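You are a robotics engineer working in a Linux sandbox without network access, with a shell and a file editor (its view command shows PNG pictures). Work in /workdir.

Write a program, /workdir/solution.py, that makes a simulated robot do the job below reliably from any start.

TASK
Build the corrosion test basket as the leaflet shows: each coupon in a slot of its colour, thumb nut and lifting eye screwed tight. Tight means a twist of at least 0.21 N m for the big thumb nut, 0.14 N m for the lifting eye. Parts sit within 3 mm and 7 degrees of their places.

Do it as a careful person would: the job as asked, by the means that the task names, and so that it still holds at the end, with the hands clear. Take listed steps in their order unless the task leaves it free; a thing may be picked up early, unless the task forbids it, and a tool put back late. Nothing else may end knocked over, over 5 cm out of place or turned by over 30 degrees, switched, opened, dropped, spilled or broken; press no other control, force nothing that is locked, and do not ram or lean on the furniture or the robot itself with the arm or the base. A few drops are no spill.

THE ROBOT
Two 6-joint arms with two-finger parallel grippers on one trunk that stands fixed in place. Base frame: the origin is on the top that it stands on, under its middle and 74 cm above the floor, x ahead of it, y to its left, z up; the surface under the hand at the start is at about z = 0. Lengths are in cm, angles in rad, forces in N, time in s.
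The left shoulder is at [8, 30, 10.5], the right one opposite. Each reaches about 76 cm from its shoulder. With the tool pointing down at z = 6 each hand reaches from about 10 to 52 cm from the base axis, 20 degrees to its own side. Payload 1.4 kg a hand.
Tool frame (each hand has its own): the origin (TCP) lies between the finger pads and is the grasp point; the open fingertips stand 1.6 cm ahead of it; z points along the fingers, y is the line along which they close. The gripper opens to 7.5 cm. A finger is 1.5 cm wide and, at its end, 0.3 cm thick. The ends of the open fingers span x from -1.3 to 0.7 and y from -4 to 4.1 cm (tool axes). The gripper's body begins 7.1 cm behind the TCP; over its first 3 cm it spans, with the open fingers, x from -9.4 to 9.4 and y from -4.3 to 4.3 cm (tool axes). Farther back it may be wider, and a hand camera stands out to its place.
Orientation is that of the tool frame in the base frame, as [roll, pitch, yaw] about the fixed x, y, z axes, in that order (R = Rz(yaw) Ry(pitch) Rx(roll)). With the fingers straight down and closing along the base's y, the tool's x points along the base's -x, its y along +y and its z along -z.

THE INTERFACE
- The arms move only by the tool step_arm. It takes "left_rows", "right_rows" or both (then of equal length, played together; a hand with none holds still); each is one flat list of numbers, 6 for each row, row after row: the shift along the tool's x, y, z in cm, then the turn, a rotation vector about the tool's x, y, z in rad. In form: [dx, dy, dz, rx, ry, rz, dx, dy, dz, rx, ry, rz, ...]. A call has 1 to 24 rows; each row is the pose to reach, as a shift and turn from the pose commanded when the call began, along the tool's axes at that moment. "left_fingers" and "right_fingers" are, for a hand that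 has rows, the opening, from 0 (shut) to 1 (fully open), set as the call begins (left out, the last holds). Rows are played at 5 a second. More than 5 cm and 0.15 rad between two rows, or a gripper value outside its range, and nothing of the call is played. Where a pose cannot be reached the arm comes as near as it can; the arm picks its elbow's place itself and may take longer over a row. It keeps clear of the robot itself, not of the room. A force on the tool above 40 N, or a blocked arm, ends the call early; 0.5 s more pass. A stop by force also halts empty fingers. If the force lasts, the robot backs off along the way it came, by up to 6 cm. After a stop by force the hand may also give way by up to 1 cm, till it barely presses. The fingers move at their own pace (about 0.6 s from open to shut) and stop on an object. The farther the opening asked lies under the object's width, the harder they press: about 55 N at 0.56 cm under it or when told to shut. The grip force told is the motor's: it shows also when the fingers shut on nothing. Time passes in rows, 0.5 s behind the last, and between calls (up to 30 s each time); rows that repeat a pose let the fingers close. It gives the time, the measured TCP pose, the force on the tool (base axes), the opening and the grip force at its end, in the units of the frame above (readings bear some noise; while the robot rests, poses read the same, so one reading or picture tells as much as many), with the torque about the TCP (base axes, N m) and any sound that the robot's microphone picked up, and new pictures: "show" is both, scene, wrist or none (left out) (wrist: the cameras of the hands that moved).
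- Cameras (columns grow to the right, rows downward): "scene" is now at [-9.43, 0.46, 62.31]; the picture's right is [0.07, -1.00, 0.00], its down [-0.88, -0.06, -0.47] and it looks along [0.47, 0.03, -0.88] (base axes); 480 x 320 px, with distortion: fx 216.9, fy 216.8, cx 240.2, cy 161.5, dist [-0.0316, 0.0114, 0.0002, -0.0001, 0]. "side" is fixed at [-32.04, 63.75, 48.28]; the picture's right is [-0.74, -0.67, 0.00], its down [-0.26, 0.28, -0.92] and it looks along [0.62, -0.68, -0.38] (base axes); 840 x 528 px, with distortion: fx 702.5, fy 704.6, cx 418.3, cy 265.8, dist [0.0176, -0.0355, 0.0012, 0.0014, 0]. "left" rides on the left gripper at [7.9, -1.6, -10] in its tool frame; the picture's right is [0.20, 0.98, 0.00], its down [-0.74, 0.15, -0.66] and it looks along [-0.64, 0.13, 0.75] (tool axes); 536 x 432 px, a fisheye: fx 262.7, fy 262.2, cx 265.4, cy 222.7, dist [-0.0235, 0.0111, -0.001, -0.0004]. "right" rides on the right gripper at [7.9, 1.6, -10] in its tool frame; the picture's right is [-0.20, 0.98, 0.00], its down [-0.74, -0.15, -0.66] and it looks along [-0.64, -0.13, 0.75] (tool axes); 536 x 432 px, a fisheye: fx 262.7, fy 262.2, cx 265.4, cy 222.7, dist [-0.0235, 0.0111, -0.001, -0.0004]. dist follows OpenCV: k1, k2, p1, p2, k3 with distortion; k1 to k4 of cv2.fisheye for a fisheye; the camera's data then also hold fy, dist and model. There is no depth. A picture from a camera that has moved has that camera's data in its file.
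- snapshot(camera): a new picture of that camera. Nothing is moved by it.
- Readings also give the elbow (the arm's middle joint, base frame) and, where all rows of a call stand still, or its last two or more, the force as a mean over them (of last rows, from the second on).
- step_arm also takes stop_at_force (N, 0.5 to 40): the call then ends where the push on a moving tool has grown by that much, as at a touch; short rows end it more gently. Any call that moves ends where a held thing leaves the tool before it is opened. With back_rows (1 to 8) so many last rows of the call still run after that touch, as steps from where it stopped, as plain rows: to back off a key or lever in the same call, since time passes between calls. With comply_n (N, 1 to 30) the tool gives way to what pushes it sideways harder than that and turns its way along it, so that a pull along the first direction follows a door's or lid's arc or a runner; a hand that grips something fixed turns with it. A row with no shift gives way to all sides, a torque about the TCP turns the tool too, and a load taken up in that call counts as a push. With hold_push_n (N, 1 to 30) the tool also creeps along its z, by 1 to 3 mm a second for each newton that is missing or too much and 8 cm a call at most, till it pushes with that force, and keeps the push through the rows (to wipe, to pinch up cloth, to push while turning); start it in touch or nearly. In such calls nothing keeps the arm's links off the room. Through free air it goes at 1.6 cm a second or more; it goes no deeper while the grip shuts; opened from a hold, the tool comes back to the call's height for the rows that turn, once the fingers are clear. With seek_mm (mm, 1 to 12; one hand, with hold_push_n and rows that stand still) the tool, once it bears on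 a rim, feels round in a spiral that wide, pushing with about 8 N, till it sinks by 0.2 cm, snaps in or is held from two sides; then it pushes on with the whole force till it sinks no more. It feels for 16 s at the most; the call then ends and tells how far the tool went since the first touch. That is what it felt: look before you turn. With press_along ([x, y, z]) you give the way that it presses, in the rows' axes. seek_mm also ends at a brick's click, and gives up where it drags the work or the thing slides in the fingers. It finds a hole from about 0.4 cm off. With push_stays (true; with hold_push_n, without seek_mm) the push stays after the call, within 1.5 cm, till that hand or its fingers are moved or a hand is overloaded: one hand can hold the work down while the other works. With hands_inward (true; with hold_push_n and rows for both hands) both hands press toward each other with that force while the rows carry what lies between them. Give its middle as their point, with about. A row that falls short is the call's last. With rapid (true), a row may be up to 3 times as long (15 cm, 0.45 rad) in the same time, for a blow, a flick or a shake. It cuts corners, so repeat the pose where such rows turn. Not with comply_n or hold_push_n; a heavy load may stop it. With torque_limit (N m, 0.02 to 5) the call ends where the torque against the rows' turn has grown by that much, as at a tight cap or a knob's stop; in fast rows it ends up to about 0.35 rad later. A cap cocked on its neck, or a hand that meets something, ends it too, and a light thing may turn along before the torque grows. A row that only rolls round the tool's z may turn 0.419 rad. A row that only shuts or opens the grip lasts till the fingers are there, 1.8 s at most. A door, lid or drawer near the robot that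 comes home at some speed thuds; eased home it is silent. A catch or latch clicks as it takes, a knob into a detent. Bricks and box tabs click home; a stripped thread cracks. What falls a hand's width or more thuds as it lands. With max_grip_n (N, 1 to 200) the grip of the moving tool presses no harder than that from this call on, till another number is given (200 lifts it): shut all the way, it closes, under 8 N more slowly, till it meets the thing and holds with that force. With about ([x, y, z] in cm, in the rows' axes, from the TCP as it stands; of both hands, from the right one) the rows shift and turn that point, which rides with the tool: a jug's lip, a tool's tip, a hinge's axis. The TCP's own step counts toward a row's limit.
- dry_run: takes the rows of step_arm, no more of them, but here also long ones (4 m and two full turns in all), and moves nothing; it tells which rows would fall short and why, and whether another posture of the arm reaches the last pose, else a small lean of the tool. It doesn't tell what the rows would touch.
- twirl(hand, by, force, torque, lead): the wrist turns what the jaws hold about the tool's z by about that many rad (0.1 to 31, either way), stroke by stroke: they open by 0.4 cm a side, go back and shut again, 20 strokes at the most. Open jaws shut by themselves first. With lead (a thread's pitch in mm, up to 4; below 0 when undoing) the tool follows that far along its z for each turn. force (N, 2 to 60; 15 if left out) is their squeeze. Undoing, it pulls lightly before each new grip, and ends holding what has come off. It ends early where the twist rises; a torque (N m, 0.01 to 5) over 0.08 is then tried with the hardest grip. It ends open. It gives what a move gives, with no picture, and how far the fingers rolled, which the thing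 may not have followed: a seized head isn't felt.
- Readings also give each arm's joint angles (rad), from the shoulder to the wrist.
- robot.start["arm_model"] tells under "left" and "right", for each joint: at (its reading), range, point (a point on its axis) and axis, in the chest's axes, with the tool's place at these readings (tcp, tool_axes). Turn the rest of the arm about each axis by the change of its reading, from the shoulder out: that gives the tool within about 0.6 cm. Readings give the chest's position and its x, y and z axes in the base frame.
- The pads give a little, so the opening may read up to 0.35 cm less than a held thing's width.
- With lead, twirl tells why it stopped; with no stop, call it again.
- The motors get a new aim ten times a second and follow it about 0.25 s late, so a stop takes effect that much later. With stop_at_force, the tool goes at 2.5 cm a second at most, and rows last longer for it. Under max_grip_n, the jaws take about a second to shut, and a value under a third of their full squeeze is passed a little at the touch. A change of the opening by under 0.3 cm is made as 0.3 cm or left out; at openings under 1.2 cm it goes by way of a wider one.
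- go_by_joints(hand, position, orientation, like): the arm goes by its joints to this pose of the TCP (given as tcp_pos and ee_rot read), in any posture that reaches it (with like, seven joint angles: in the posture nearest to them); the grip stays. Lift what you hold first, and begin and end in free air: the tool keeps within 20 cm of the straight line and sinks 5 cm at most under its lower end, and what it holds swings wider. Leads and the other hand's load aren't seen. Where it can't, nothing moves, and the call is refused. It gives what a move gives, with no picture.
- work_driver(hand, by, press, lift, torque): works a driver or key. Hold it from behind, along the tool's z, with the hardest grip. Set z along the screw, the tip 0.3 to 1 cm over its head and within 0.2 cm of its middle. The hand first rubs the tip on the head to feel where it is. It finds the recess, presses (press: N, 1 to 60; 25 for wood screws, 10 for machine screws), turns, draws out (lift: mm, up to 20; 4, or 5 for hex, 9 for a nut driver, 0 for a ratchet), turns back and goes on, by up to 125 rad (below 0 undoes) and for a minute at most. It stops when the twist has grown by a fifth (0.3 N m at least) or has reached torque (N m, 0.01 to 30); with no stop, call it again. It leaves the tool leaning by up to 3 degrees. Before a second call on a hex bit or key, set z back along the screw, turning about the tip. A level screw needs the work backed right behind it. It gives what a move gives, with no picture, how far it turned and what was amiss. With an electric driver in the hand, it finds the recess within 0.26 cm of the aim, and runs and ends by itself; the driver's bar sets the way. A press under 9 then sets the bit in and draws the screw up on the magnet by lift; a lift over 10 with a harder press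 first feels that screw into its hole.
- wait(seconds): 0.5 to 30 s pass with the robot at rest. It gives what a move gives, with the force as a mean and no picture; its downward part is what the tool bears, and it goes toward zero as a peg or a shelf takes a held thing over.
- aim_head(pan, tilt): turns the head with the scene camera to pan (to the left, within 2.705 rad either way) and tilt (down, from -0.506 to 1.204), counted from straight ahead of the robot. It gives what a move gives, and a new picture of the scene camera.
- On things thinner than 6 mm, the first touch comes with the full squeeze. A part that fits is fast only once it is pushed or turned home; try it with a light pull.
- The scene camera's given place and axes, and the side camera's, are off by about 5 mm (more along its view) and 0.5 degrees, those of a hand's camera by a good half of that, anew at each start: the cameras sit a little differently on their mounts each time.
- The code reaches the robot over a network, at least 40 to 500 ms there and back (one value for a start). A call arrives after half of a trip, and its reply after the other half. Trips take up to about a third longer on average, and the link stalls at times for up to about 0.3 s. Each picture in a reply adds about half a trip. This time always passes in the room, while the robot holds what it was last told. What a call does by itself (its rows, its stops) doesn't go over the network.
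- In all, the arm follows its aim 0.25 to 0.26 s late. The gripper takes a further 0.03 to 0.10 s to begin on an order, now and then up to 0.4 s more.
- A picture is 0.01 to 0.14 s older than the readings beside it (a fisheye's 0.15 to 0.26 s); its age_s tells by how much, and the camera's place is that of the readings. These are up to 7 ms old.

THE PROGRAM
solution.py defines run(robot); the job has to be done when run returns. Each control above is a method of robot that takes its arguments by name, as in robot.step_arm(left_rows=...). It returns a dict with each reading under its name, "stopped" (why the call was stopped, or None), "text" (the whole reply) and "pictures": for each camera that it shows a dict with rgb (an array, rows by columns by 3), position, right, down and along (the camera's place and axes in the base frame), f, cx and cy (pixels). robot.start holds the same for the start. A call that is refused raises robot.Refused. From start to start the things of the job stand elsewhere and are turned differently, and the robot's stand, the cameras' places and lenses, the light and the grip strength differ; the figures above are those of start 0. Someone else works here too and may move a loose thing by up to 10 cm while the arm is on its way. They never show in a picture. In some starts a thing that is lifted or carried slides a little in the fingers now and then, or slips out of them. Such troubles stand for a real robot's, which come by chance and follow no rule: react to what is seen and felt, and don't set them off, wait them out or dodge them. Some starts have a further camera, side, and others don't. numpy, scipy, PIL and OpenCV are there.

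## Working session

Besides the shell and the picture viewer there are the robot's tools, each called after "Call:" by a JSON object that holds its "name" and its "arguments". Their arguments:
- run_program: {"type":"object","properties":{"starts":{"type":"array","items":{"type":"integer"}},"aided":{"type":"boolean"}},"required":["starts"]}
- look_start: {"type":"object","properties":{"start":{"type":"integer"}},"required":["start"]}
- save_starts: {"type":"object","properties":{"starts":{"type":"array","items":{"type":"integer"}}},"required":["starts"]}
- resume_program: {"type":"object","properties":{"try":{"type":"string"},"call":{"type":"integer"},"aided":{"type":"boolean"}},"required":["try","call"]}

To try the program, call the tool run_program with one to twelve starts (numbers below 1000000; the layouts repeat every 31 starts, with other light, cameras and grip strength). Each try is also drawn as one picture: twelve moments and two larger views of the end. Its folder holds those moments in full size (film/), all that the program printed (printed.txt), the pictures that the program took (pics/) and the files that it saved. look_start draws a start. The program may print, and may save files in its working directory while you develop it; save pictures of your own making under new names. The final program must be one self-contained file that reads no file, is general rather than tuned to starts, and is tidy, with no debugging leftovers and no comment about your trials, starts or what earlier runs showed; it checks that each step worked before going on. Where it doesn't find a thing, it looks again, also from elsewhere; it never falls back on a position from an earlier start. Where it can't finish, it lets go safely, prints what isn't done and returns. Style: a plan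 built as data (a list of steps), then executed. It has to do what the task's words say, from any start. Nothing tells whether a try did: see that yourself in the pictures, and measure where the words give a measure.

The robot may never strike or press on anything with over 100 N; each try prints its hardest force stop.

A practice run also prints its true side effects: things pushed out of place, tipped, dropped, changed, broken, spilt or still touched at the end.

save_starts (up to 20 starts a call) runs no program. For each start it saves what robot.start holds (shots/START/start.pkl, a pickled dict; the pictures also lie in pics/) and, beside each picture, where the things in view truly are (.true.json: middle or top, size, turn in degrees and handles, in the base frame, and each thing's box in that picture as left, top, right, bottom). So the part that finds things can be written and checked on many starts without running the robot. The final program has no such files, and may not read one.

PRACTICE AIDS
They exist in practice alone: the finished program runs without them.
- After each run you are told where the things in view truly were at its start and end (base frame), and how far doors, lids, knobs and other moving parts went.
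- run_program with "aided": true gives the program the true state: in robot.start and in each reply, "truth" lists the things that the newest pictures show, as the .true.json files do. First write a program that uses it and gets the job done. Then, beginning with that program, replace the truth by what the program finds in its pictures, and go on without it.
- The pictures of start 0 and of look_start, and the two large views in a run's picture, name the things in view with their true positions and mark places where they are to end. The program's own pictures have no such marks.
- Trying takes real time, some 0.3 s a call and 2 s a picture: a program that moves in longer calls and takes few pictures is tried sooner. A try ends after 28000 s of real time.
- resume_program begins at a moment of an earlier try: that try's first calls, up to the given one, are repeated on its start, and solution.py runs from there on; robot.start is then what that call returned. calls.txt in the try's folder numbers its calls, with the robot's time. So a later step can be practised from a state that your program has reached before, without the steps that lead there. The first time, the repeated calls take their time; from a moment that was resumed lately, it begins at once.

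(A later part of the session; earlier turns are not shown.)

```bash
cd /workdir && cat src/h_plan.py
```

```text
# ---------------------------------------------------------------- choosing grips

PAD = np.array([0.05, 0.0, 1.1])
YAWS = np.arange(24) * 15 * DEG


# A part's weight (N), and after how many steps of yaw it looks the same again.
TRAITS = {"foot": (12.3, 24), "carrier": (3.3, 24), "sleeve": (0.0, 1), "coupon": (0.3, 12), "guard": (0.4, 1),
          "keeper": (1.0, 8), "washer": (0.0, 1), "nut": (0.4, 1), "eye": (0.4, 1)}


class Handle:
    """Ways to hold a kind of part where it is so wide: for each height and lean, one at each yaw of the tool.

    The heights are the fingertips' on a part that stands. With clearance they are the pads', and the fingers reach
    no farther than that past the axis of a part that lies. Keyed parts are held at those yaws only."""

    def __init__(self, kind, heights, width, keyed=range(24), leans=range(-30, 51, 10), clearance=None, final=True):
        self.width, self.final = width, final
        self.weight, self.symmetry = TRAITS[kind]
        self.squeeze = 60 if self.weight > 1.5 else 35
        self.hover = KINDS[kind][1][-1][-1] - min(heights) + 1.2
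        self.press = 0.4 * (kind == "washer" or (clearance or 1) < 0.6)
        holds = [self.hold(height, lean * DEG, clearance) for height in heights for lean in leans]
        self.holds = np.array([[at(0, 0, 0, yaw) @ hold for yaw in YAWS] for hold in holds])
        balls = hand_balls("left", width + 1.8)
        points = balls[:, :3] @ np.swapaxes(self.holds[..., :3, :3], -1, -2) + self.holds[..., None, :3, 3]
        room = distances(points, np.array(Thing(kind, kind, np.eye(4)).blocks())).min(-1) - balls[:, 3]
        self.usable = (room / needed_room(balls)).min(-1) > 0.7
        self.usable[:, [i for i in range(24) if i not in keyed]] = False

    @staticmethod
    def hold(height, lean, clearance):
        T = tool(height * UP, 0, lean) @ pose(-PAD)
        if clearance is None:
            return moved(T, (0.45 * np.cos(lean) + 0.62 * abs(np.sin(lean))) * UP)
        reach = np.max(np.sign(lean) * apply(T, FINGER_BALLS[:, :3])[:, 0] + FINGER_BALLS[:, 3])
        return moved(T, (-np.sign(lean) * max(reach + 0.07 - clearance, 0), 0, 0))

    def fits(self, gap):
        """Whether fingers that have shut to this gap hold the part."""
        return gap > 0.06 and abs(gap - self.width + 0.08) < 0.35


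def needed_room(balls):
    """The fingertips may come closer to things than the rest of the hand."""
    return 0.12 + 0.07 * np.linalg.norm(balls[:, :3] - PAD, axis=1) * (balls[:, 2] < 0.5)


STANDING_HANDLES = {
    "foot": Handle("foot", [10.5], 0.8),
    "carrier": Handle("carrier", [2.05], 2.4, leans=(-25, -20, -15, 0, 15, 30, 45)),
    "sleeve": Handle("sleeve", [2.3], 1.8),
    "coupon": Handle("coupon", [5.4], 0.3, (0, 12), range(-30, 51, 5)),
    "guard": Handle("guard", [5.6], 1.0),
    "keeper": Handle("keeper", [1.05], 2.4),
    "washer": Handle("washer", [0.1], 2.5),
    "nut": Handle("nut", [0.25], 3.2),
}
ACROSS = [sign * lean for sign in (1, -1) for lean in (50, 57, 65, 75, 90, 105, 120)]
LYING_HANDLES = {
    "sleeve": [Handle("sleeve", [2.9], 1.8, (6, 18), ACROSS, 0.9)],
    "coupon": [Handle("coupon", [5.9, 3.5], 2.0, (6, 18), ACROSS, 0.15), Handle("coupon", [5.9], 0.3, (0, 12), ACROSS, 1.0)],
    "guard": [Handle("guard", [5.9, 3.8, 1.5], 1.0, (6, 18), ACROSS, 0.5)],
    "eye": [Handle("eye", [EYE_RING], 3.1, (6, 18), (80, 85, 90, 100, 110), np.inf),
            Handle("eye", [0.9], 2.1, (5, 6, 7, 17, 18, 19), (*range(-140, -59, 10), *range(60, 141, 10)), np.inf, False)],
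}
TURNING_HANDLES = {"nut": STANDING_HANDLES["nut"], "eye": Handle("eye", [0.8], 2.1, (0, 12), range(-10, 21, 5), np.inf)}
STROKE_GAP = 5.2
BEST_STATION = np.array([21.0, 1.0])


def penalty(merit):
    """What a grip of this merit costs when ways of doing the whole job are compared."""
    return (2.6 - merit) ** 2 + 8 * max(1 - merit, 0) if merit else 50


class Goal:
    """A pose for a part on a bearer (None: the bench), reached from rise above. No grip for it beats its worth."""

    def __init__(self, T, bearer, rise, worth=3.0):
        self.pose, self.bearer, self.rise, self.worth = T, bearer, rise, worth
        self.merits = {}


class Grip:
    """An arm, a handle, one of its holds (the tool's pose in the part's axes), and the part's pose and bearer to be."""

    def __init__(self, merit, arm=None, handle=None, hold=None, goal=None, bearer=None):
        self.merit, self.arm, self.handle, self.hold, self.goal, self.bearer = merit, arm, handle, hold, goal, bearer


def best_of(grips):
    return max(grips, key=lambda grip: grip.merit, default=Grip(0.0))


class Planner:
    """Finds the arm and the grip that suit a part both where it is and where it is to go."""

    def __init__(self, bench):
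        self.bench = bench

    def merits(self, arm, thing, tools, width, spare, rise):
        """How well each tool pose suits a grip of this width, opened by spare, reached from rise above; 0: not at all."""
        slack = np.minimum(arm.slack(tools), arm.slack(moved(tools, rise * UP)))
        merits, reached = np.zeros(len(tools)), slack > 0.04
        if reached.any():
            balls = np.r_[hand_balls(arm.side, width + spare), finger_balls(width)]
            room = self.bench.room(tools[reached], balls, self.bench.obstacles(arm, self.bench.family(thing)))
            ratio = room / needed_room(balls)
            tips, rest = ratio[:, balls[:, 2] > 0.5].min(1), ratio[:, balls[:, 2] <= 0.5].min(1)
            lean = np.arccos(np.clip(-tools[reached, 2, 2], -1, 1))
            ease = np.minimum(slack[reached] / 0.2, 1) + np.minimum(rest / 2, 1) + 0.6 - 0.5 * lean
            merits[reached] = np.maximum(ease, 0) * np.clip((rest - 0.4) / 0.5, 0, 1) ** 2 * (tips > 0.3)
        return merits

    def rate(self, arm, thing, handle, T, rise, wanted, spare):
        """The merits of the handle's wanted holds on the thing at pose T."""
        merits = np.zeros(wanted.shape)
        merits[wanted] = self.merits(arm, thing, T @ handle.holds[wanted], handle.width, spare, rise)
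        return merits

    @staticmethod
    def handles(thing, T):
        return LYING_HANDLES[thing.kind] if tilt_of(T) > 0.3 else [STANDING_HANDLES[thing.kind]]

    def picks(self, arm, thing, handle, T, wanted=True):
        return self.rate(arm, thing, handle, T, 3.0 if tilt_of(T) > 0.3 else handle.hover, handle.usable & wanted, 1.8)

    def places(self, arm, thing, handle, goal):
        """The merits of the handle's holds at the goal, for each turn of the part that looks the same there."""
        if (arm, handle) not in goal.merits:
            shifts = range(0, 24, handle.symmetry if goal.bearer else 24)
            wanted = np.any([np.roll(handle.usable, shift, 1) for shift in shifts], 0) & (handle.final or not goal.bearer)
            merits = np.minimum(self.rate(arm, thing, handle, goal.pose, goal.rise, wanted, 0.9), goal.worth)
            goal.merits[arm, handle] = np.array([np.roll(merits, -shift, 1) for shift in shifts])
        return goal.merits[arm, handle]

    def direct(self, thing, goals, T=None):
        """The best grip for taking the thing from where it is, or from the pose T, straight to one of the goals."""
        T, grips = thing.grounded if T is None else T, []
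        for arm in self.bench.arms.values() if goals else ():
            for handle in self.handles(thing, T):
                places = [self.places(arm, thing, handle, goal) for goal in goals]
                picks = self.picks(arm, thing, handle, T, np.concatenate(places).any(0))
                for goal, merits in zip(goals, places):
                    least = np.minimum(picks, merits)
                    merits = (least > 0) * (0.7 * least + 0.15 * (picks + merits))
                    turn, row, yaw = np.unravel_index(merits.argmax(), merits.shape)
                    grips.append(Grip(min(merits.max(), goal.worth), arm, handle, handle.holds[row, yaw],
                                      goal.pose @ at(0, 0, 0, YAWS[turn * handle.symmetry]), goal.bearer))
        return best_of(grips)

    def as_held(self, thing, goal, rise):
        """Of the poses that look the same as the goal, the best one for a thing as it is held; None if none will do."""
        goals = np.array([goal @ at(0, 0, 0, yaw) for yaw in YAWS[::thing.bearer.handle.symmetry]])
        merits = self.merits(thing.bearer, thing, goals @ inv(thing.local), thing.bearer.handle.width, 0.9, rise)
        return goals[merits.argmax()] if merits.any() else None

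    def free_places(self, radius, but):
        """Places between the arms where a thing of this radius can stand, and the room around it there."""
        places = np.array([(x, y, 0.5) for x in np.arange(12, 42, 1.5) for y in np.arange(-24, 24.1, 1.5)])
        blocks = self.bench.obstacles(but=but)[1:]
        blocks[:, 5] = 0
        room = np.minimum(distances(places, blocks).min(1), self.bench.clutter[cells_of(places)] - 2) - radius
        return places[room > 1.2, :2], room[room > 1.2]

    def detour(self, thing, goals, aside=0.0):
        """The best grip for putting the thing down, at least aside from the first goal, where it can go on from."""
        radius = max(thing.shape[0][4], 2.5, thing.shape[-1][-1] / 2)
        spots, room = self.free_places(radius, self.bench.family(thing))
        reach = np.array([np.linalg.norm(spots - shoulder[:2], axis=1) for shoulder in SHOULDERS.values()])
        order = np.argsort(np.maximum(reach.max(0), 38) - 2 * np.minimum(room, 6))
        best, tried = Grip(0.0), []
        for spot in spots[order]:
            if len(tried) == 12 or best.merit > 1.5:
                break
            if norm(spot - goals[0].pose[:2, 3]) > aside and all(norm(spot - other) > 5 for other in tried):
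                tried.append(spot)
                stops = [Goal(T, None, 3.0, 0.85 * self.direct(thing, goals, T).merit)
                         for yaw in YAWS[::2] for T in at_rest(thing.kind, at(*spot, 0, yaw))]
                best = best_of([best, self.direct(thing, [stop for stop in stops if stop.worth > best.merit])])
        return best

    def way(self, thing, goal):
        """The first grip on the thing's way to the goal: straight there, or by a seat in the rack or the bench."""
        rack, goals = self.bench.things["rack"], [goal]
        if self.direct(thing, goals).merit < 1.2 and thing.kind in ("coupon", "guard"):
            taken = [part.local[:3, 3] for part in self.bench.borne_by(rack)]
            goals += [Goal(rack.pose @ seat, rack, 2.2, 0.85 * self.direct(thing, [goal], rack.pose @ seat).merit)
                      for kind, seat in RACK_SEATS.values()
                      if kind == thing.kind and all(norm(seat[:3, 3] - place) > 1 for place in taken)]
        grip = self.direct(thing, goals)
        return best_of([grip, self.detour(thing, goals)]) if grip.merit < 1.0 and thing.bearer is None else grip

    def choose(self, thing, goal):
        """The first grip on the best way to the goal, with either end for its top if the thing's ends are alike."""
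        grip = self.way(thing, goal)
        if thing.lying and thing.kind in REVERSIBLE:
            thing.reverse()
            other = self.way(thing, goal)
            if other.merit > grip.merit:
                return other
            thing.reverse()
        return grip

    def stroke(self, thing, T):
        """The best arm and hold for half turns of a part at T; the hold is the one in the middle of the stroke."""
        handle, grips = TURNING_HANDLES[thing.kind], []
        for arm in self.bench.arms.values():
            wanted = np.tile(handle.usable.any(1)[:, None], 24)
            merits = self.rate(arm, thing, handle, T, 0.0, wanted, STROKE_GAP - handle.width)
            merits = np.min([np.roll(merits, shift, 1) for shift in range(-6, 7)], 0)
            grips.append(Grip(merits.max(), arm, handle, handle.holds.reshape(-1, 4, 4)[merits.argmax()]))
        return best_of(grips)

    def viewpoints(self, thing, arms):
        """Arms and tool poses for a clear look at a thing, the best first and each well apart from the others."""
        bench, target, options = self.bench, thing.middle, []
        solids = [solid for other in bench.things.values() if other.root is not thing.root for solid in other.solids(other.pose)]
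        marks = apply(thing.pose, thing.balls()[:, :3]) + 0.5 * UP if thing.lying else target[None] + 0.5 * UP
        back = {"rack": 17, "foot": 15, "carrier": 11, "keeper": 11}.get(thing.kind, 8) + 4 * (not thing.sighted)
        for arm in arms:
            choices = np.array([(yaw, lean) for yaw in range(-90, 91, 15) for lean in range(0, 61, 10)]) * DEG
            tools = np.array([tool(target, heading(arm.side, target) + yaw, lean) @ at(0, 0, -back) for yaw, lean in choices])
            slack = arm.slack(tools)
            room = bench.room(tools, bench.balls(arm, Arm.OPEN), bench.obstacles(arm)).min(1)
            merit = (np.minimum(slack / 0.3, 1) + np.minimum(room / 4, 1) - 0.2 * np.abs(choices[:, 0])
                     - np.abs(choices[:, 1] - 0.35) - 0.02 * norm(target - SHOULDERS[arm.side]) - 0.6 * arm.parked)
            for i in np.flatnonzero((slack > 0.08) & (room > 2.3)):
                unseen = np.mean([hidden((tools[i] @ arm.mount)[:3, 3], marks, solids, margin) for margin in (0.2, 1.0)])
                options.append((merit[i] - 4 * unseen, arm, tools[i]))
        chosen = []
        for _, arm, T in sorted(options, key=lambda option: -option[0]):
            if all(norm((T @ arm.mount - S @ other.mount)[:3, 3]) > 9 for other, S in chosen):
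                chosen.append((arm, T))
        return chosen

    def aiming_poses(self, arm, thing, entry):
        """Tool poses near the part's entry from which the camera sees past what the hand holds, the best first.

        The end of a slender part should show against the bare bench."""
        bench, options = self.bench, []
        asides = (7.5, 10.5, 13.5) if thing.shape[0][4] > 3 else (0.5, 2.5, 4.0, 5.5)
        standing = [solid for other in bench.things.values() if not other.held for solid in other.solids(other.pose)]
        shifts = [polar(aside, yaw, rise) for aside in asides for yaw in YAWS[::2] for rise in (1.6, 3.0)]
        tools = np.array([moved(entry, shift) @ inv(thing.local) for shift in shifts])
        room = bench.room(tools, bench.balls(arm, arm.gap), bench.obstacles(arm)).min(1)
        marks = [polar(5.6, yaw, 2.0) for yaw in YAWS[::2]] + [z * UP for z in (6, 9, 12, 14.5)]
        marks = np.r_[apply(bench.things["foot"].pose, marks), [entry[:3, 3]] * 4]
        for T, shift, slack, free in zip(tools, shifts, arm.slack(tools), room):
            if slack > 0.03 and free > 0.3:
                camera = T @ arm.mount
                solids = [solid_at(T, solid) for solid in hand_solids(arm.gap)] + thing.solids(T @ thing.local)
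                ahead = apply(inv(camera), marks)
                clear = ~hidden(camera[:3, 3], marks, solids, 0.2) & (np.hypot(*ahead.T[:2]) < 1.1 * ahead[:, 2])
                merit = 5 * min(clear.mean(), 0.75) + min(slack / 0.2, 1) + min(free, 1) - 0.13 * norm(shift)
                if thing.kind in ("coupon", "guard"):
                    ends = apply(T @ thing.local, np.outer([-1.5, -0.7, 0, 1, 2.5], UP))
                    merit -= hidden(camera[:3, 3], ends, standing, 0.4).mean()
                    merit -= hidden(camera[:3, 3], 3 * ends[:3] - 2 * camera[:3, 3], standing, 0.4).mean()
                options.append((merit, T))
        chosen = []
        for _, T in sorted(options, key=lambda option: -option[0]):
            if all(norm((T - other)[:3, 3]) > 3 for other in chosen):
                chosen.append(T)
        return chosen

    def rehearse(self, steps, station, limit):
        """The cost of the steps with the foot at this station; gives up at the limit."""
        things, cost = self.bench.things, 0.0
        before = [(thing, thing.local, thing.bearer) for thing in things.values()]
        things["foot"].local = station
        for step in steps:
            if cost >= limit:
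                break
            thing = things[step.part]
            goal = Goal(things[step.on].pose @ step.seat, things[step.on], step.depth + 0.8)
            if step.action == "screw":
                merit = self.stroke(thing, goal.pose).merit
            else:
                merit = self.direct(thing, [goal]).merit
                by_detour = 0.45 * max(merits.max() for merits in goal.merits.values())
                if merit < by_detour and thing.bearer is None:
                    liftable = max(self.picks(arm, thing, handle, thing.grounded).max() for arm, handle in goal.merits)
                    merit = max(merit, min(0.45 * liftable, by_detour))
            thing.local, thing.bearer = step.seat, things[step.on]
            cost += penalty(merit)
        for thing, local, bearer in before:
            thing.local, thing.bearer = local, bearer
        return cost

    def clearing(self, steps):
        """A part that lies where the foot would stand best, and a grip that moves it aside; None if there is none."""
        things = self.bench.things
        gap = lambda step: norm(things[step.part].middle[:2] - BEST_STATION) - things[step.part].shape[0][4]
        for step in sorted((step for step in steps if step.action == "fit"), key=gap):
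            thing = things[step.part]
            if thing.bearer is None and gap(step) < 9:
                goal = Goal(at(*BEST_STATION) @ step.seat, things[step.on], step.depth + 0.8)
                grip = self.detour(thing, [goal], 11 + thing.shape[0][4])
                if grip.merit > 0.85:
                    return thing, grip
        return None

    def station(self, steps):
        """Where to build: a grip that moves the foot there (None where it stands well as it is), and the cost."""
        foot = self.bench.things["foot"]
        spots, room = self.free_places(6.0, [foot])
        left, right = (np.linalg.norm(spots - shoulder[:2], axis=1) for shoulder in SHOULDERS.values())
        awkward = (np.maximum(left - 35, 0) + np.maximum(right - 32, 0) + np.maximum(26 - np.minimum(left, right), 0)
                   + np.maximum(18 - spots[:, 0], 0) + np.maximum(3 - room, 0))
        best, least, tried = None, self.rehearse(steps, foot.pose, np.inf) - 1.0, []
        for spot in spots[np.argsort(awkward)]:
            if len(tried) >= (5 if least < 5.5 else 12 if least < 9 else 30):
                break
            if all(norm(spot - other) > 3.5 for other in tried):
                tried.append(spot)
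                for yaws in YAWS.reshape(6, 4).T:
                    grips = [self.direct(foot, [Goal(at(*spot, 0, yaw_of(foot.pose) + yaw), None, 5.5)]) for yaw in yaws]
                    options = [(0.3 * penalty(grip.merit), grip) for grip in grips if grip.merit]
                    if options:
                        cost, grip = min(options, key=lambda pair: pair[0] + self.rehearse(steps[:1], pair[1].goal, np.inf))
                        cost += self.rehearse(steps, grip.goal, least - cost)
                        if cost < least:
                            best, least = grip, cost
        return best, least
```

```bash
cd /workdir && cat src/i_sight.py src/k_job.py
```

```text
# ---------------------------------------------------------------- seeing

OUTLOOKS = [("right", 45, -14), ("left", 22, -15), ("left", 45, 14), ("right", 22, 15)]


class Eyes:
    """Finds things in the pictures and keeps the bench's notes up to date."""

    def __init__(self, bench):
        self.bench = bench

    def survey(self, arm=None):
        """The colours in a new picture of the head's camera, or of an open hand's."""
        survey = Survey(arm.look() if arm else View(self.bench.robot.snapshot(camera="scene")["pictures"]["scene"]))
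        survey.explain(BASES)
        if arm:
            for way in (1, -1):
                outline = [(x, way * y, z) for y in (3.4, 6.2) for x, z in ((1, 2), (-1, 2), (1, -7), (-10, -7))]
                survey.cover(apply(arm.pose, outline))
            survey.colours[int(0.6 * len(survey.colours)):] = Survey.NAMES.index("known")
        return survey

    def outlooks(self):
        """Surveys of the bench: from the head, then from the hands where they are empty."""
        bench = self.bench
        for arm in bench.arms.values():
            bench.park(arm)
        bench.robot.aim_head(pan=0.0, tilt=1.1)
        yield self.survey()
        for side, x, y in OUTLOOKS:
            arm = bench.arms[side]
            if not bench.borne_by(arm):
                bench.go(arm, tool((x, y, 0), heading(side, (x, y)), 0.55) @ at(0, 0, -23), Arm.OPEN)
                yield self.survey(arm)

    def single_out(self, survey, thing, margin):
        """Leaves out of a survey what might be taken for this small part."""
        for other in self.bench.things.values():
            if other is not thing and COLOURS[other.kind]:
                survey.explain(other.blocks(), margin, COLOURS[thing.kind] - COLOURS[other.kind])
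        survey.ignore_wide(thing.middle, 4.8)
        return survey

    def screens(self, arm, but):
        """The solids that may hide something from the arm's camera."""
        others = [thing for thing in self.bench.things.values() if thing not in but]
        return [solid_at(arm.pose, solid) for solid in hand_solids(arm.gap)] \
            + [solid for thing in others for solid in thing.solids(thing.pose)]

    @staticmethod
    def model(frame, shown, members=()):
        """The edges of the shown things in the axes of frame; each of the members may hide them."""
        poses = {thing: inv(frame) @ thing.pose for thing in [*shown, *members]}
        solids = {thing: thing.solids(poses[thing]) for thing in members}

        def edges(eye):
            rows = []
            for thing in shown:
                own = placed(poses[thing], thing.edges(apply(inv(poses[thing]), eye)))
                others = [solid for other in members if other is not thing for solid in solids[other]]
                rows.append(own[~hidden(eye, own[:, :3] + 0.12 * UP, others, 0.08)])
            return np.concatenate(rows)
        return edges

    def find_mount(self, arm, view):
        """Finds the camera's place on the hand from the outline of the open fingers."""
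        calibration, edges = self.bench.calibration, finger_edges(arm.gap)
        predict = lambda state: inv(arm.mount @ calibration.mount_error(arm.side, state))
        found = fit(view, lambda eye: edges, view.pose @ predict(None), [0.3] * 3 + [0.004] * 3, (), (9, 7, 5, 3, 2, 1.5, 1.5))
        noise = np.diag(np.square([0.02, 0.01, 0.03, 0.003, 0.003, 0.003]))
        return found.share > 0.7 and calibration.update(predict, calibration.slots[arm.side][9:],
                                                        inv(view.pose) @ found.pose, found.information, noise)

    def spread(self, arm, T, slots=(), landmark=None):
        """How far something at T, or a landmark, may seem to lie off, by what the calibration does not know."""
        calibration = self.bench.calibration
        predict = lambda state: inv(arm.camera(state)) @ (calibration.landmark(landmark, state) if landmark else T)
        J = calibration.jacobian(predict, np.r_[calibration.slots[arm.side], slots].astype(int))
        return np.sqrt(np.diag(J @ calibration.covariance @ J.T + 4 * calibration.PLAY))

    def sight(self, arm, view, thing, in_passing=False):
        """Fits a landmark with what it bears, and lets the calibration learn from it."""
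        calibration, name, family = self.bench.calibration, thing.name, self.bench.family(thing)
        shown = [member for member in family if name == "rack" or member.kind in Calibration.LANDMARKS]
        model, screens = self.model(thing.pose, shown, family), self.screens(arm, family)
        spread = self.spread(arm, None, calibration.slots[name], name)
        heights = np.array([0, -1, 1, -2, 2]) * max(spread[2], 0.2)
        guesses, span = [calibration.landmark(name) @ at(0, 0, z) for z in heights], max(2.5 * spread[:2].max(), 0.8)
        if in_passing and len(visible_edges(view, model, guesses[0], screens)) < 60:
            return False
        loose, step = np.maximum(spread, [0.5, 0.5, 0.25, 0, 0, 0.05]), max(0.12, span / 18)
        reaches = (3, 2, 1.5, 1.5) if spread[3:].max() < 0.012 else (8, 6, 5, 4, 3, 2, 1.5, 1.5)
        if not thing.sighted and name == "rack":
            guesses = [guess @ at(0, 0, 0, yaw * DEG + half) for guess in guesses for yaw in (-4, 0, 4) for half in (0, PI)]
        elif not thing.sighted:
            def round_edges(eye):
                edges = model(eye)
                return edges[np.abs(np.linalg.norm(edges[:, :2], axis=1) - 3.5) > 2.05]
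            turn = 55 if len(family) > 1 else 180
            rough = fit(view, round_edges, search(view, round_edges, guesses, span, step, screens), loose, screens, reaches)
            guesses, span = [rough.pose @ at(0, 0, 0, yaw) for yaw in np.arange(-turn, turn, 2.5) * DEG], 0.0
        found = fit(view, model, search(view, model, guesses, span, step, screens), loose, screens, reaches)
        if found.share < (0.75 if in_passing else 0.6) or found.count < 25 or (not thing.sighted and found.information[5, 5] < 1e4):
            return False
        seen = inv(view.pose) @ found.pose
        learn = lambda: calibration.update(lambda state: inv(arm.camera(state)) @ calibration.landmark(name, state),
                                           np.r_[calibration.slots[arm.side], calibration.slots[name]],
                                           seen, found.information / (4 if in_passing else 1), calibration.PLAY)
        if not (thing.sighted and learn()):
            if in_passing:
                return False
            calibration.put(name, found.pose, (2.0, 2.0, 0.3))
            if not learn():
                return False
        for landmark in self.bench.borne_by(None):
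            if landmark.name in Calibration.LANDMARKS:
                landmark.local = calibration.landmark(landmark.name)
        view.pose = arm.camera()
        if not in_passing:
            thing.local, thing.sighted = view.pose @ seen, True
        return True

    def look(self, arm, but):
        """A picture of the arm's camera; the calibration learns from the landmarks that it shows besides this thing."""
        view = arm.look()
        for thing in self.bench.borne_by(None):
            if thing.name in Calibration.LANDMARKS and thing.sighted and thing is not but.root \
                    and norm(thing.middle - view.pose[:3, 3]) < 38:
                self.sight(arm, view, thing, in_passing=True)
        return view

    def spot(self, arm, view, thing):
        """Fits a small part on the bench; a guard rod that lies, both ways round."""
        frame, screens, lying = thing.pose @ inv(thing.posture), self.screens(arm, [thing]), thing.lying
        frame, options = at(*frame[:2, 3], 0, yaw_of(frame)), []
        spread = [1, 1, self.spread(arm, frame)[2], 0.005, 0.005, 0.2 if lying else 0.01]
        yaws = np.arange(0, 360, 12) if thing.kind == "eye" and not thing.sighted else (0, -3, 3, -6, 6) if lying else (0,)
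        guesses, two_ways = [frame @ at(0, 0, 0, yaw * DEG) for yaw in yaws], lying and thing.kind == "guard"
        for posture in [thing.posture, thing.posture @ end_for_end(thing.shape[-1][-1])][:1 + two_ways]:
            model = lambda eye: placed(posture, (lying_guard_edges if two_ways else thing.edges)(apply(inv(posture), eye)))
            guess = search(view, model, guesses, 2.0 if thing.sighted else 3.5, 0.15, screens)
            options.append((fit(view, model, guess, spread, screens), posture))
        found, posture = max(options, key=lambda option: option[0].count)
        if found.share < {"guard": 0.4, "eye": 0.42}.get(thing.kind, 0.55) or found.count < 15:
            return False
        thing.local, thing.posture, thing.sighted = at(*found.pose[:3, 3], yaw_of(found.pose)) @ posture, posture, True
        return True

    def variants(self, frame, thing):
        """The thing's edges as they are lit on the bench, and, less to be trusted, against any background."""
        lit = self.model(frame, [thing])
        return (lit, 0.0), (lambda eye: np.maximum(lit(eye), [-np.inf] * 9 + [1]), 0.1)

    def refine(self, arm, view, thing):
        """Whether a part is seen where it is to sit on another; in the rack it has more play."""
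        screens, spread = self.screens(arm, [thing]), [0.08, 0.08, 0.1, 0.02, 0.02, 0.05]
        yaws, least = (np.array([0, 15, -15, 30, 45]) * DEG, 0.35) if thing.kind == "eye" else ((0.0,), 0.48)
        for yaw in yaws:
            for model, doubt in self.variants(thing.pose, thing):
                guess = thing.pose @ at(0, 0, 0, yaw)
                if thing.bearer.kind == "rack":
                    leaning = [guess @ pose(rotvec=(tilt * DEG, 0, 0)) for tilt in range(-8, 9, 2)]
                    guess = search(view, model, leaning, 0.4, 0.1, screens)
                found = fit(view, model, guess, spread, screens, (3, 2, 1.5, 1.5))
                if found.share - doubt > least and found.count >= 8:
                    return True
        return False

    def in_hand(self, arm, view, thing):
        """Fits a held part, which may have slid or swivelled between the fingers."""
        frame, screens = arm.pose @ pose(PAD), self.screens(arm, [thing])
        swivelled, options = [frame @ pose(rotvec=(0, angle * DEG, 0)) for angle in range(-15, 16, 3)], []
        sunk = [moved(frame, -depth * UP) for depth in np.arange(-0.2, 1.45, 0.05)]
        for model, handicap in self.variants(frame, thing):
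            slid = search(view, model, swivelled, 0.9, 0.1, screens, frame[:3, [0, 2]].T)
            for guess, doubt in ((frame, 0.0), (search(view, model, sunk, 0.0, 1.0, screens), 0.05), (slid, 0.22)):
                found = fit(view, model, guess, [0.15, 0.05, 0.08, 0.01, 0.025, 0.015], screens, (4, 3, 2, 1.5, 1.5))
                options.append((found.share * (found.count >= 8) - doubt - handicap, found.pose))
        share, T = max(options, key=lambda option: option[0])
        if share > 0.4:
            thing.local = inv(arm.pose) @ T @ inv(frame) @ thing.pose
        return share > 0.4

    def see(self, arm, view, thing):
        """Fits a thing wherever it is noted to be; False if it is not there."""
        if thing.bearer is arm:
            return self.in_hand(arm, view, thing)
        if thing.bearer is not None:
            return self.see(arm, view, thing.root) and self.refine(arm, view, thing)
        return self.sight(arm, view, thing) if thing.name in Calibration.LANDMARKS else self.spot(arm, view, thing)

    def tints(self, arm, view, thing):
        """Redness and greenness of the carrier's six slot marks or of the rack's six coupons; NaN for one out of sight."""
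        if thing.kind == "carrier":
            marks = [(x, y, 1.82) for x in np.linspace(2.9, 4.3, 5) for y in (-0.56, 0.56)]
            patches = [(thing, apply(thing.pose @ at(0, 0, 0, i * PI / 3), marks)) for i in range(6)]
        else:
            face = [(x, 0, z) for x in (-0.5, 0, 0.5) for z in np.linspace(3.5, 6.5, 5)]
            patches = [(part, apply(part.pose, face)) for part in self.bench.borne_by(thing) if part.kind == "coupon"]
        tints = np.full((6, 2), np.nan)
        for i, (part, points) in enumerate(patches):
            uv = view.project(points)
            clear = view.inside(uv) & ~hidden(view.pose[:3, 3], points, self.screens(arm, [part]), 0.1)
            if clear.sum() >= 3:
                red, green, blue = np.log(np.maximum(np.median(view.sample(uv[clear]), 0), 0) + 4)
                tints[i] = red - blue, green - blue
        return tints
# ---------------------------------------------------------------- the plan

class Step:
    """One thing to do. seat is the part's place on the part that it goes on.

    It meets its guide at depth above the seat, and a pin or the rods' tips at catch above it."""

    def __init__(self, action, part, on=None, seat=None, depth=0.0, catch=0.0, torque=None):
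        self.action, self.part, self.on, self.seat = action, part, on, seat
        self.depth, self.catch, self.torque = depth, catch, torque


PLAN = [
    Step("calibrate", "cameras"),
    Step("find", "parts"),
    Step("stand", "foot"),
    Step("fit", "carrier", "foot", at(0, 0, 1.5), depth=13.3, catch=1.5),
    Step("fit", "sleeve", "foot", at(0, 0, 5.1), depth=9.7),
    *[Step("fit", f"coupon {i + 1}", "carrier", at(*polar(SLOT_RADIUS, i * PI / 3, 0.4), i * PI / 3), depth=1.4)
      for i in range(6)],
    *[Step("fit", f"guard rod {i + 1}", "carrier", at(*polar(HOLE_RADIUS, angle, 0.4)), depth=1.4)
      for i, angle in enumerate(HOLE_ANGLES)],
    Step("fit", "keeper", "foot", at(0, 0, 9.1), depth=5.7, catch=0.9),
    Step("fit", "washer", "foot", at(0, 0, 11.5), depth=3.3),
    Step("fit", "nut", "foot", at(0, 0, 12.85), depth=1.95),
    Step("screw", "nut", "foot", at(0, 0, 12.0), depth=0.85, torque=0.21),
    Step("fit", "eye", "foot", at(0, 0, 14.1), depth=0.7),
    Step("screw", "eye", "foot", at(0, 0, 13.6), depth=0.5, torque=0.14),
]
CLEAR_HANDS = Step("finish", "hands")


def run(robot):
    builder, to_do = Builder(robot, PLAN), list(PLAN)
    try:
        while to_do:
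            builder.perform(to_do[0])
            del to_do[0]
        print("The basket is built, with the thumb nut and the lifting eye tight.")
    except Trouble as trouble:
        print(f"Stopped: {trouble}. Not done: " + ", ".join(f"{step.action} {step.part}" for step in to_do) + ".")
    try:
        builder.perform(CLEAR_HANDS)
    except Trouble as trouble:
        print(f"The hands are not clear: {trouble}.")
```

```bash
cd /workdir && cat src/j_skills.py
```

```text
# ---------------------------------------------------------------- handling the parts

PECKS = [np.zeros(3)] * 2 + [polar(radius, i * 2 * PI / count + radius) for radius, count in ((0.17, 6), (0.33, 8))
                             for i in range(count)]
PITCH, RACK_DEPTH = 0.125, 1.4
ATTEMPTS = 6
WIGGLES = np.array([0, 2, -2, 4, -4, 6, -6, 9, -9]) * DEG


class Builder:
    """Carries out the steps of the plan."""

    def __init__(self, robot, plan):
        self.bench, self.plan = Bench(robot), plan
        self.eyes, self.planner = Eyes(self.bench), Planner(self.bench)
        self.things, self.arms = self.bench.things, list(self.bench.arms.values())
        self.backdrop = None

    # ------------------------------------------------------------ finding things

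    def calibrate(self, step):
        """Finds how the cameras sit on the hands, and takes the arms out of the head's view."""
        for arm in self.arms:
            if not arm.parked:
                if not self.eyes.find_mount(arm, arm.look()):
                    self.eyes.find_mount(arm, arm.look())
                arm.follow(np.linspace(arm.joints, PARKED * [0, 1, 1, 1, 1, 1], 6)[1:])
                self.bench.park(arm)

    def find(self, step):
        """Finds everything, has a close look at it, and numbers the coupons like the slots of their colours."""
        self.survey([name for name in LOOKS if name not in self.things or not self.things[name].sighted])
        small = sorted(("sleeve", "nut", "eye"), key=lambda name: -self.things[name].middle[1])
        left = [name for name in small if self.things[name].middle[1] > 0]
        orders = {}
        for name in ["keeper", "carrier", "foot", *left, "rack", *small[len(left):]]:
            arm, view = self.locate(self.things[name])
            if name in ("carrier", "rack"):
                orders[name] = self.sort_by_metal(arm, view, self.things[name])
        coupons = [thing for thing in self.things.values() if thing.kind == "coupon"]
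        for slot, seat in zip(orders["carrier"], [coupons[i].local for i in orders["rack"]]):
            coupons[slot].local = seat

    def sort_by_metal(self, arm, view, thing):
        """The numbers of the two copper, the two brass and the two steel slots or coupons."""
        tints = self.eyes.tints(arm, view, thing)
        for arm, T in self.planner.viewpoints(thing, self.arms)[1:5] + [(None, None)]:
            redness, greenness = tints.T
            by_redness = np.argsort(-redness)
            order = sorted(by_redness[:4], key=lambda i: greenness[i] - redness[i]) + list(by_redness[4:])
            if -np.diff(redness[by_redness])[3] > 0.25 and np.diff((greenness - redness)[order])[1] > 0.08 and np.isfinite(tints).all():
                return [int(i) for pair in np.reshape(order, (3, 2)) for i in sorted(pair)]
            if arm:
                self.bench.go(arm, T)
                view = self.eyes.look(arm, thing)
                if self.eyes.see(arm, view, thing):
                    fresh = self.eyes.tints(arm, view, thing)
                    tints = np.where(np.isnan(fresh), tints, fresh)
        raise Trouble(f"cannot tell the colours on the {thing.name}")

    def survey(self, names, doubted=()):
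        """Finds these things roughly by their colours, less readily at the doubted places."""
        missing, best = list(names), {name: (0.2, None) for name in names}
        for number, survey in enumerate(self.eyes.outlooks()):
            survey.explain([row for thing in self.things.values() if thing.root.name not in missing for row in thing.blocks()])
            for name in list(missing):
                discs = [part for part in self.bench.family(self.things[name]) if part.kind in ("carrier", "keeper")] \
                    if name == "foot" and name in self.things else []
                for T, likeness in survey.candidates(name, max([part.middle[2] for part in discs], default=None)):
                    likeness *= 0.5 ** sum(norm(T[:2, 3] - place) < 2.5 for place in doubted)
                    if likeness > best[name][0]:
                        best[name] = likeness, T @ at(0, 0, 0, yaw_of(self.things[name].pose) if discs else 0)
                if best[name][1] is not None:
                    thing = self.bench.add(name, at_rest(name, best[name][1])[0])
                    survey.explain([row for member in self.bench.family(thing) for row in member.blocks()])
                if best[name][0] > 0.5:
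                    missing.remove(name)
            if number == 0 and len(names) == len(LOOKS):
                self.bench.clutter, self.backdrop = survey.clutter(), survey
            if not missing:
                break
        lost = [name for name in names if best[name][1] is None]
        if lost:
            raise Trouble("cannot find the " + ", ".join(lost))

    def look_at(self, thing, arms, tries=2):
        """Looks at a thing from above, and from elsewhere if it is not seen. Returns the arm and its view, or None."""
        for arm, T in self.planner.viewpoints(thing, arms)[:tries]:
            self.bench.go(arm, T, None if self.bench.borne_by(arm) else Arm.OPEN)
            view = self.eyes.look(arm, thing)
            if self.eyes.see(arm, view, thing):
                return arm, view
            if self.eyes.survey().is_bare(thing.middle):
                break
        return None

    def locate(self, thing):
        """Has a close look at a thing on the bench, and searches for it if it is not where it was."""
        doubted = []
        for attempt in range(5):
            if attempt and thing.kind in RESTS:
                return self.hunt(thing)
            if attempt:
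                self.survey([thing.name], doubted[1:])
            seen = self.look_at(thing, self.arms)
            if seen:
                return seen
            doubted.append(thing.middle[:2])
        raise Trouble(f"cannot make out the {thing.name}")

    def inspect(self, thing, xy):
        """Looks at a place from two sides. Returns an arm and its view if the small part is there, however it lies."""
        flat = np.array([row for row in self.bench.obstacles(but=[thing]) if max(row[3:5]) > 5 and 0.5 < row[6] < 4])
        tops = [0.0, *flat[distances(np.r_[xy, 1.0], flat) < 4, 6]]
        self.bench.add(thing.name, at_rest(thing.kind, at(*xy, max(tops)))[0])
        surveys = []
        for arm, T in self.planner.viewpoints(thing, self.arms)[:2]:
            self.bench.go(arm, T, Arm.OPEN)
            surveys.append(self.eyes.single_out(self.eyes.survey(arm), thing, 0.25))
        T, match = Silhouettes(thing.kind, surveys).find(xy, tops, 4.0) if surveys else (None, 0.0)
        if match < 0.3:
            return None
        self.bench.add(thing.name, T)
        return (arm, surveys[-1].view) if self.eyes.see(arm, surveys[-1].view, thing) else self.look_at(thing, self.arms)

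    def hunt(self, thing):
        """Searches the bench for a small part, by the patches of its colours. If that is in vain, its note stays."""
        noted, last, tried = (thing.local, thing.bearer, thing.posture), thing.middle, []
        for number, survey in enumerate(self.eyes.outlooks()):
            self.eyes.single_out(survey, thing, 0.5)
            places = patches(survey, thing.kind, last, None if number else self.backdrop)[:2 if number else 3]
            for xy in places + [last[:2]]:
                if all(norm(xy - other) > 3 for other in tried):
                    tried.append(xy)
                    seen = self.inspect(thing, xy)
                    if seen:
                        return seen
                    thing.local, thing.bearer, thing.posture = noted
        raise Trouble(f"cannot find the {thing.name}")

    def review(self):
        """Finds again whatever has left its place on the bench."""
        scene = self.eyes.survey()
        gone = [thing for thing in self.bench.borne_by(None) if scene.is_bare(thing.middle)]
        large = [thing.name for thing in gone if thing.kind not in RESTS]
        if large:
            self.survey(large)
        for thing in gone:
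            self.locate(thing)

    # ------------------------------------------------------------ taking and leaving

    def pick(self, thing, grip):
        """Takes hold of a thing and lifts it, unless it turns out to be elsewhere."""
        arm, handle, planned = grip.arm, grip.handle, thing.pose
        arm.handle, rise = handle, 3.0 if thing.lying else handle.hover
        target = inv(grip.bearer.pose) @ grip.goal if grip.bearer else grip.goal
        self.bench.go(arm, moved(planned @ grip.hold, rise * UP), handle.width + 1.8)
        if not self.eyes.see(arm, self.eyes.look(arm, thing), thing.root):
            self.locate(thing.root)
            return
        change = twist(inv(planned) @ thing.pose)
        if norm(change[:3]) > 1.2 or norm(change[3:]) > 0.2:
            return
        T = thing.pose @ grip.hold
        if not arm.aim_known:
            arm.settle(moved(T, rise * UP), PAD, 1.0)
        arm.straight(moved(T, handle.press * UP), moved(T, rise * UP), pace=0.8)
        arm.settle(moved(T, handle.press * UP), PAD, 0.15)
        if handle.press:
            arm.straight(moved(T, -handle.press * UP), moved(T, handle.press * UP), pace=0.3)
        arm.fingers(0, handle.squeeze, 5)
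        thing.origin, thing.target = (thing.local if thing.bearer else thing.grounded, thing.bearer), (target, grip.bearer)
        off = twist(inv(arm.pose) @ thing.pose @ grip.hold) * [1, 0, 1, 0, 1, 0]
        thing.local, thing.bearer, arm.load = pose(off[:3], off[3:]) @ inv(grip.hold), arm, handle.weight
        if not handle.fits(arm.gap):
            raise Trouble(f"the fingers missed the {thing.name}")
        arm.straight(moved(arm.pose, 3.0 * UP), pace=0.7)

    def check_hold(self, thing):
        """Makes sure that the hand still has the thing, and sees how. Returns the picture."""
        arm = thing.bearer
        view = arm.look()
        if not arm.handle.fits(arm.gap):
            raise Trouble(f"the {thing.name} has slipped out of the fingers")
        self.eyes.see(arm, view, thing)
        return view

    def let_go(self, thing):
        """Opens the fingers where the thing rests at its target, and backs away."""
        arm, handle, T = thing.bearer, thing.bearer.handle, thing.bearer.pose
        arm.load = 0.0
        arm.play([arm.command_for(arm.joints)[0]] * 2)
        arm.fingers(handle.width + 0.9, rows=2)
        thing.local, thing.bearer = thing.target
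        self.bench.withdraw(arm, T, handle.hover)

    def put_down(self, thing):
        """Leaves a held thing at its target, which is a seat in the rack or a place on the bench."""
        arm, (goal, bearer) = thing.bearer, thing.target
        if bearer:
            self.insert(thing, RACK_DEPTH)
            self.let_go(thing)
            return
        self.bench.go(arm, moved(goal, 3.0 * UP) @ inv(thing.local))
        self.check_hold(thing)
        T = goal @ inv(thing.local)
        arm.straight(moved(T, -0.25 * UP), moved(T, 3.0 * UP), pace=0.5)
        self.let_go(thing)
        self.locate(self.bench.add(thing.name, goal))

    def fetch(self, step):
        """Takes the step's part in a grip that suits its place, after putting it down more handily if need be."""
        thing, base = self.things[step.part], self.things[step.on]
        for _ in range(8):
            if thing.held and thing.target[1] is base:
                T = self.planner.as_held(thing, base.pose @ step.seat, step.depth + 0.8)
                if T is not None:
                    thing.target = inv(base.pose) @ T, base
                    return
                thing.target = thing.origin
            if thing.held:
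                self.put_down(thing)
            self.review()
            grip = self.planner.choose(thing, Goal(base.pose @ step.seat, base, step.depth + 0.8))
            if not grip.merit:
                self.locate(thing.root)
                raise Trouble(f"no grip suits the {thing.name}")
            self.pick(thing, grip)
        raise Trouble(f"cannot get hold of the {thing.name}")

    # ------------------------------------------------------------ putting together

    def take_aim(self, thing, depth):
        """Sees the held part and its place in one picture, and brings it over that place."""
        arm, (seat, base) = thing.bearer, thing.target
        before = base.pose
        for T in self.planner.aiming_poses(arm, thing, base.pose @ seat @ at(0, 0, depth))[:3]:
            self.bench.go(arm, T)
            if self.eyes.see(arm, self.check_hold(thing), base.root):
                break
        else:
            if not self.look_at(base.root, [arm]):
                self.locate(base.root)
        if norm((base.pose - before)[:3, 3]) > 2.0:
            raise Trouble(f"the {base.name} has been moved")
        self.bench.approach(arm, base.pose @ seat @ at(0, 0, depth + 1.0) @ inv(thing.local))

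    def push_to(self, arm, thing, seat, height, pace):
        """Lowers the held part along the upright of its seat; returns by how much it stays above that height."""
        now = apply(inv(seat), thing.pose[:3, 3])[2]
        arm.straight(seat @ at(0, 0, height) @ inv(thing.local), seat @ at(0, 0, now) @ inv(thing.local), pace)
        return apply(inv(seat), thing.pose[:3, 3])[2] - height

    def enter(self, arm, thing, seat, height):
        """Holds the part just above the height at which it meets its guide, and tries whether it goes in."""
        T = seat @ at(0, 0, height + 0.35) @ inv(thing.local)
        arm.straight(T, pace=1.0)
        arm.settle(T, thing.local[:3, 3], 0.1)
        return self.push_to(arm, thing, seat, height - 1.0, 0.25) < 0.62

    def insert(self, thing, depth, catch=0.0):
        """Lowers the held part into its place; where it does not go in at once, tries a little to each side."""
        arm, (seat, base) = thing.bearer, thing.target
        for attempt, peck in enumerate(PECKS):
            if attempt < 2:
                self.take_aim(thing, depth)
            goal = moved(base.pose @ seat, peck)
            if self.enter(arm, thing, goal, depth):
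                break
            self.push_to(arm, thing, goal, depth + 0.8, 0.6)
        else:
            raise Trouble(f"the {thing.name} does not go into its place")
        for height in np.arange(depth - 3.5, catch + 0.9, -2.5):
            short = self.push_to(arm, thing, goal, height, 0.8)
            if short > 1.0 and not catch and height + short < depth - 2.5:
                return  # It binds on the rod in the grip, and slides home when the fingers ease.
            if short > 1.0:
                raise Trouble(f"the {thing.name} sticks on the rod")
        if catch:
            goal = next((goal @ at(0, 0, 0, yaw) for yaw in WIGGLES
                         if self.enter(arm, thing, goal @ at(0, 0, 0, yaw), catch)), goal)
        if self.push_to(arm, thing, goal, -0.45, 0.5) > (1.1 if catch else 1.5):
            raise Trouble(f"the {thing.name} does not go home")

    def confirm(self, arm, thing):
        """Makes sure that the thing is in its place; every other time that it is not seen there, searches for it."""
        if not (self.eyes.see(arm, arm.look(), thing) or self.look_at(thing, [arm], 3)):
            thing.mishaps += 1
            if thing.kind in RESTS and thing.mishaps % 2 == 0:
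                self.hunt(thing)
            raise Trouble(f"the {thing.name} is not seen in its place")

    def fit(self, step):
        """Puts a part in its place."""
        thing = self.things[step.part]
        if thing.bearer is not self.things[step.on]:
            self.fetch(step)
            self.insert(thing, step.depth, step.catch)
            self.let_go(thing)
        self.confirm(min(self.arms, key=lambda arm: arm.parked), thing)

    def sweep(self, arm, frame, hold, start, end):
        """Takes the tool round the upright of frame, from one angle to another."""
        angles = np.linspace(start, end, int(abs(end - start) / 0.3) + 2)[1:]
        arm.follow([arm.solve(frame @ at(0, 0, 0, angle) @ hold) for angle in angles], rapid=True)

    def screw(self, step):
        """Screws the part down in half turns, with smaller steps as the twist rises, until it is well past tight."""
        thing, base = self.things[step.part], self.things[step.on]
        grip = self.planner.stroke(thing, base.pose @ step.seat)
        if not grip.merit:
            raise Trouble(f"no hand can turn the {thing.name}")
        arm, hold, facing = grip.arm, grip.hold, np.arctan2(-grip.hold[0, 1], grip.hold[1, 1])
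        arm.handle = grip.handle
        angle = wrap(yaw_of(inv(step.seat) @ thing.local) - facing, PI) if thing.kind == "eye" else PI / 2
        self.bench.go(arm, base.pose @ step.seat @ at(0, 0, 0, angle) @ hold, STROKE_GAP)
        if not self.eyes.see(arm, arm.look(), base):
            self.locate(base)
            raise Trouble(f"the {base.name} is not where it was")
        frame, torque, strained = base.pose @ step.seat, 0.0, 0.0
        arm.settle(frame @ at(0, 0, 0, angle) @ hold, PAD)
        for _ in range(int(2 * step.depth / PITCH) + 8):
            arm.fingers(0, 60, 3)
            while angle > 1e-6 - PI / 2:
                turn = min(PI / 4 if torque < 0.5 * step.torque else 0.14, angle + PI / 2)
                self.sweep(arm, frame, hold, angle, angle - turn)
                angle, torque = angle - turn, arm.twisting()
                thing.local = at(*thing.local[:3, 3], yaw_of(step.seat) + facing + angle)
                strained = (strained + turn) * (torque > 1.2 * step.torque)
                if strained > 0.2 and (torque > step.torque + 0.15 or strained > 1.0):
                    arm.fingers(STROKE_GAP, rows=2)
                    thing.local[:3, 3] = step.seat[:3, 3]
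                    self.bench.withdraw(arm, arm.pose, 3.0)
                    return self.confirm(arm, thing)
            arm.fingers(STROKE_GAP, rows=2)
            self.sweep(arm, frame, hold, angle, PI / 2)
            angle = PI / 2
        raise Trouble(f"the {thing.name} does not get tight")

    def stand(self, step):
        """Stands the foot where the hands can work on it, after making room for it if need be."""
        foot, rest = self.things[step.part], self.plan[self.plan.index(step) + 1:]
        for attempt in range(8):
            thing = self.bench.held()
            if thing:
                self.put_down(thing)
            if thing is foot:
                return
            self.review()
            grip, cost = self.planner.station(rest)
            in_the_way = self.planner.clearing(rest) if cost > 20 and attempt < 4 else None
            if not in_the_way and not grip:
                return
            self.pick(*in_the_way or (foot, grip))
        raise Trouble("cannot get hold of the foot")

    # ------------------------------------------------------------ carrying out a step

    def recover(self, step):
        """Gets the hands clear after a mishap, and finds out what has become of the part that was held."""
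        thing, arm = self.bench.held(), min(self.arms, key=lambda arm: arm.parked)
        places = [(local, bearer, bearer.pose @ local if bearer else local)
                  for local, bearer in ((thing.target, thing.origin) if thing else ())]
        under = [place for place in places if norm((place[2] - thing.pose)[:2, 3]) < 3.0]
        if thing and arm.handle.fits(arm.gap):
            rise = places[0][2][2, 3] + step.depth + 1.0 - thing.pose[2, 3]
            if under and rise > 0:
                arm.straight(moved(arm.pose, rise * UP), pace=0.8)
            return
        if thing:
            fallen, arm.load = at_rest(thing.kind, at(*thing.middle[:2], 0, yaw_of(thing.pose)))[0], 0.0
            thing.local, thing.bearer = under[0][:2] if under else (fallen, None)
            thing.mishaps += 1
            if thing.bearer is None:
                self.bench.add(thing.name, thing.local)
        if arm.handle and not arm.parked:
            arm.fingers(max(arm.gap, arm.handle.width + 1.2))
            self.bench.withdraw(arm, arm.pose, arm.handle.hover)
        if thing and thing.kind in RESTS:
            if not (under and (thing.bearer is None or thing.mishaps % 2) and self.look_at(thing, [arm])):
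                self.hunt(thing)
        elif thing and not (under and self.look_at(thing, [arm])):
            self.locate(self.bench.add(thing.name, fallen))

    def perform(self, step):
        """Carries out a step, and tries again after a mishap."""
        for attempt in range(ATTEMPTS):
            try:
                if attempt:
                    self.recover(step)
                return getattr(self, step.action)(step)
            except Trouble:
                if attempt == ATTEMPTS - 1:
                    raise

    def finish(self, step):
        """Puts back whatever is still held, and takes both hands away."""
        thing = self.bench.held()
        if thing:
            thing.target = thing.origin
            self.put_down(thing)
        for arm in self.arms:
            self.bench.park(arm)
```

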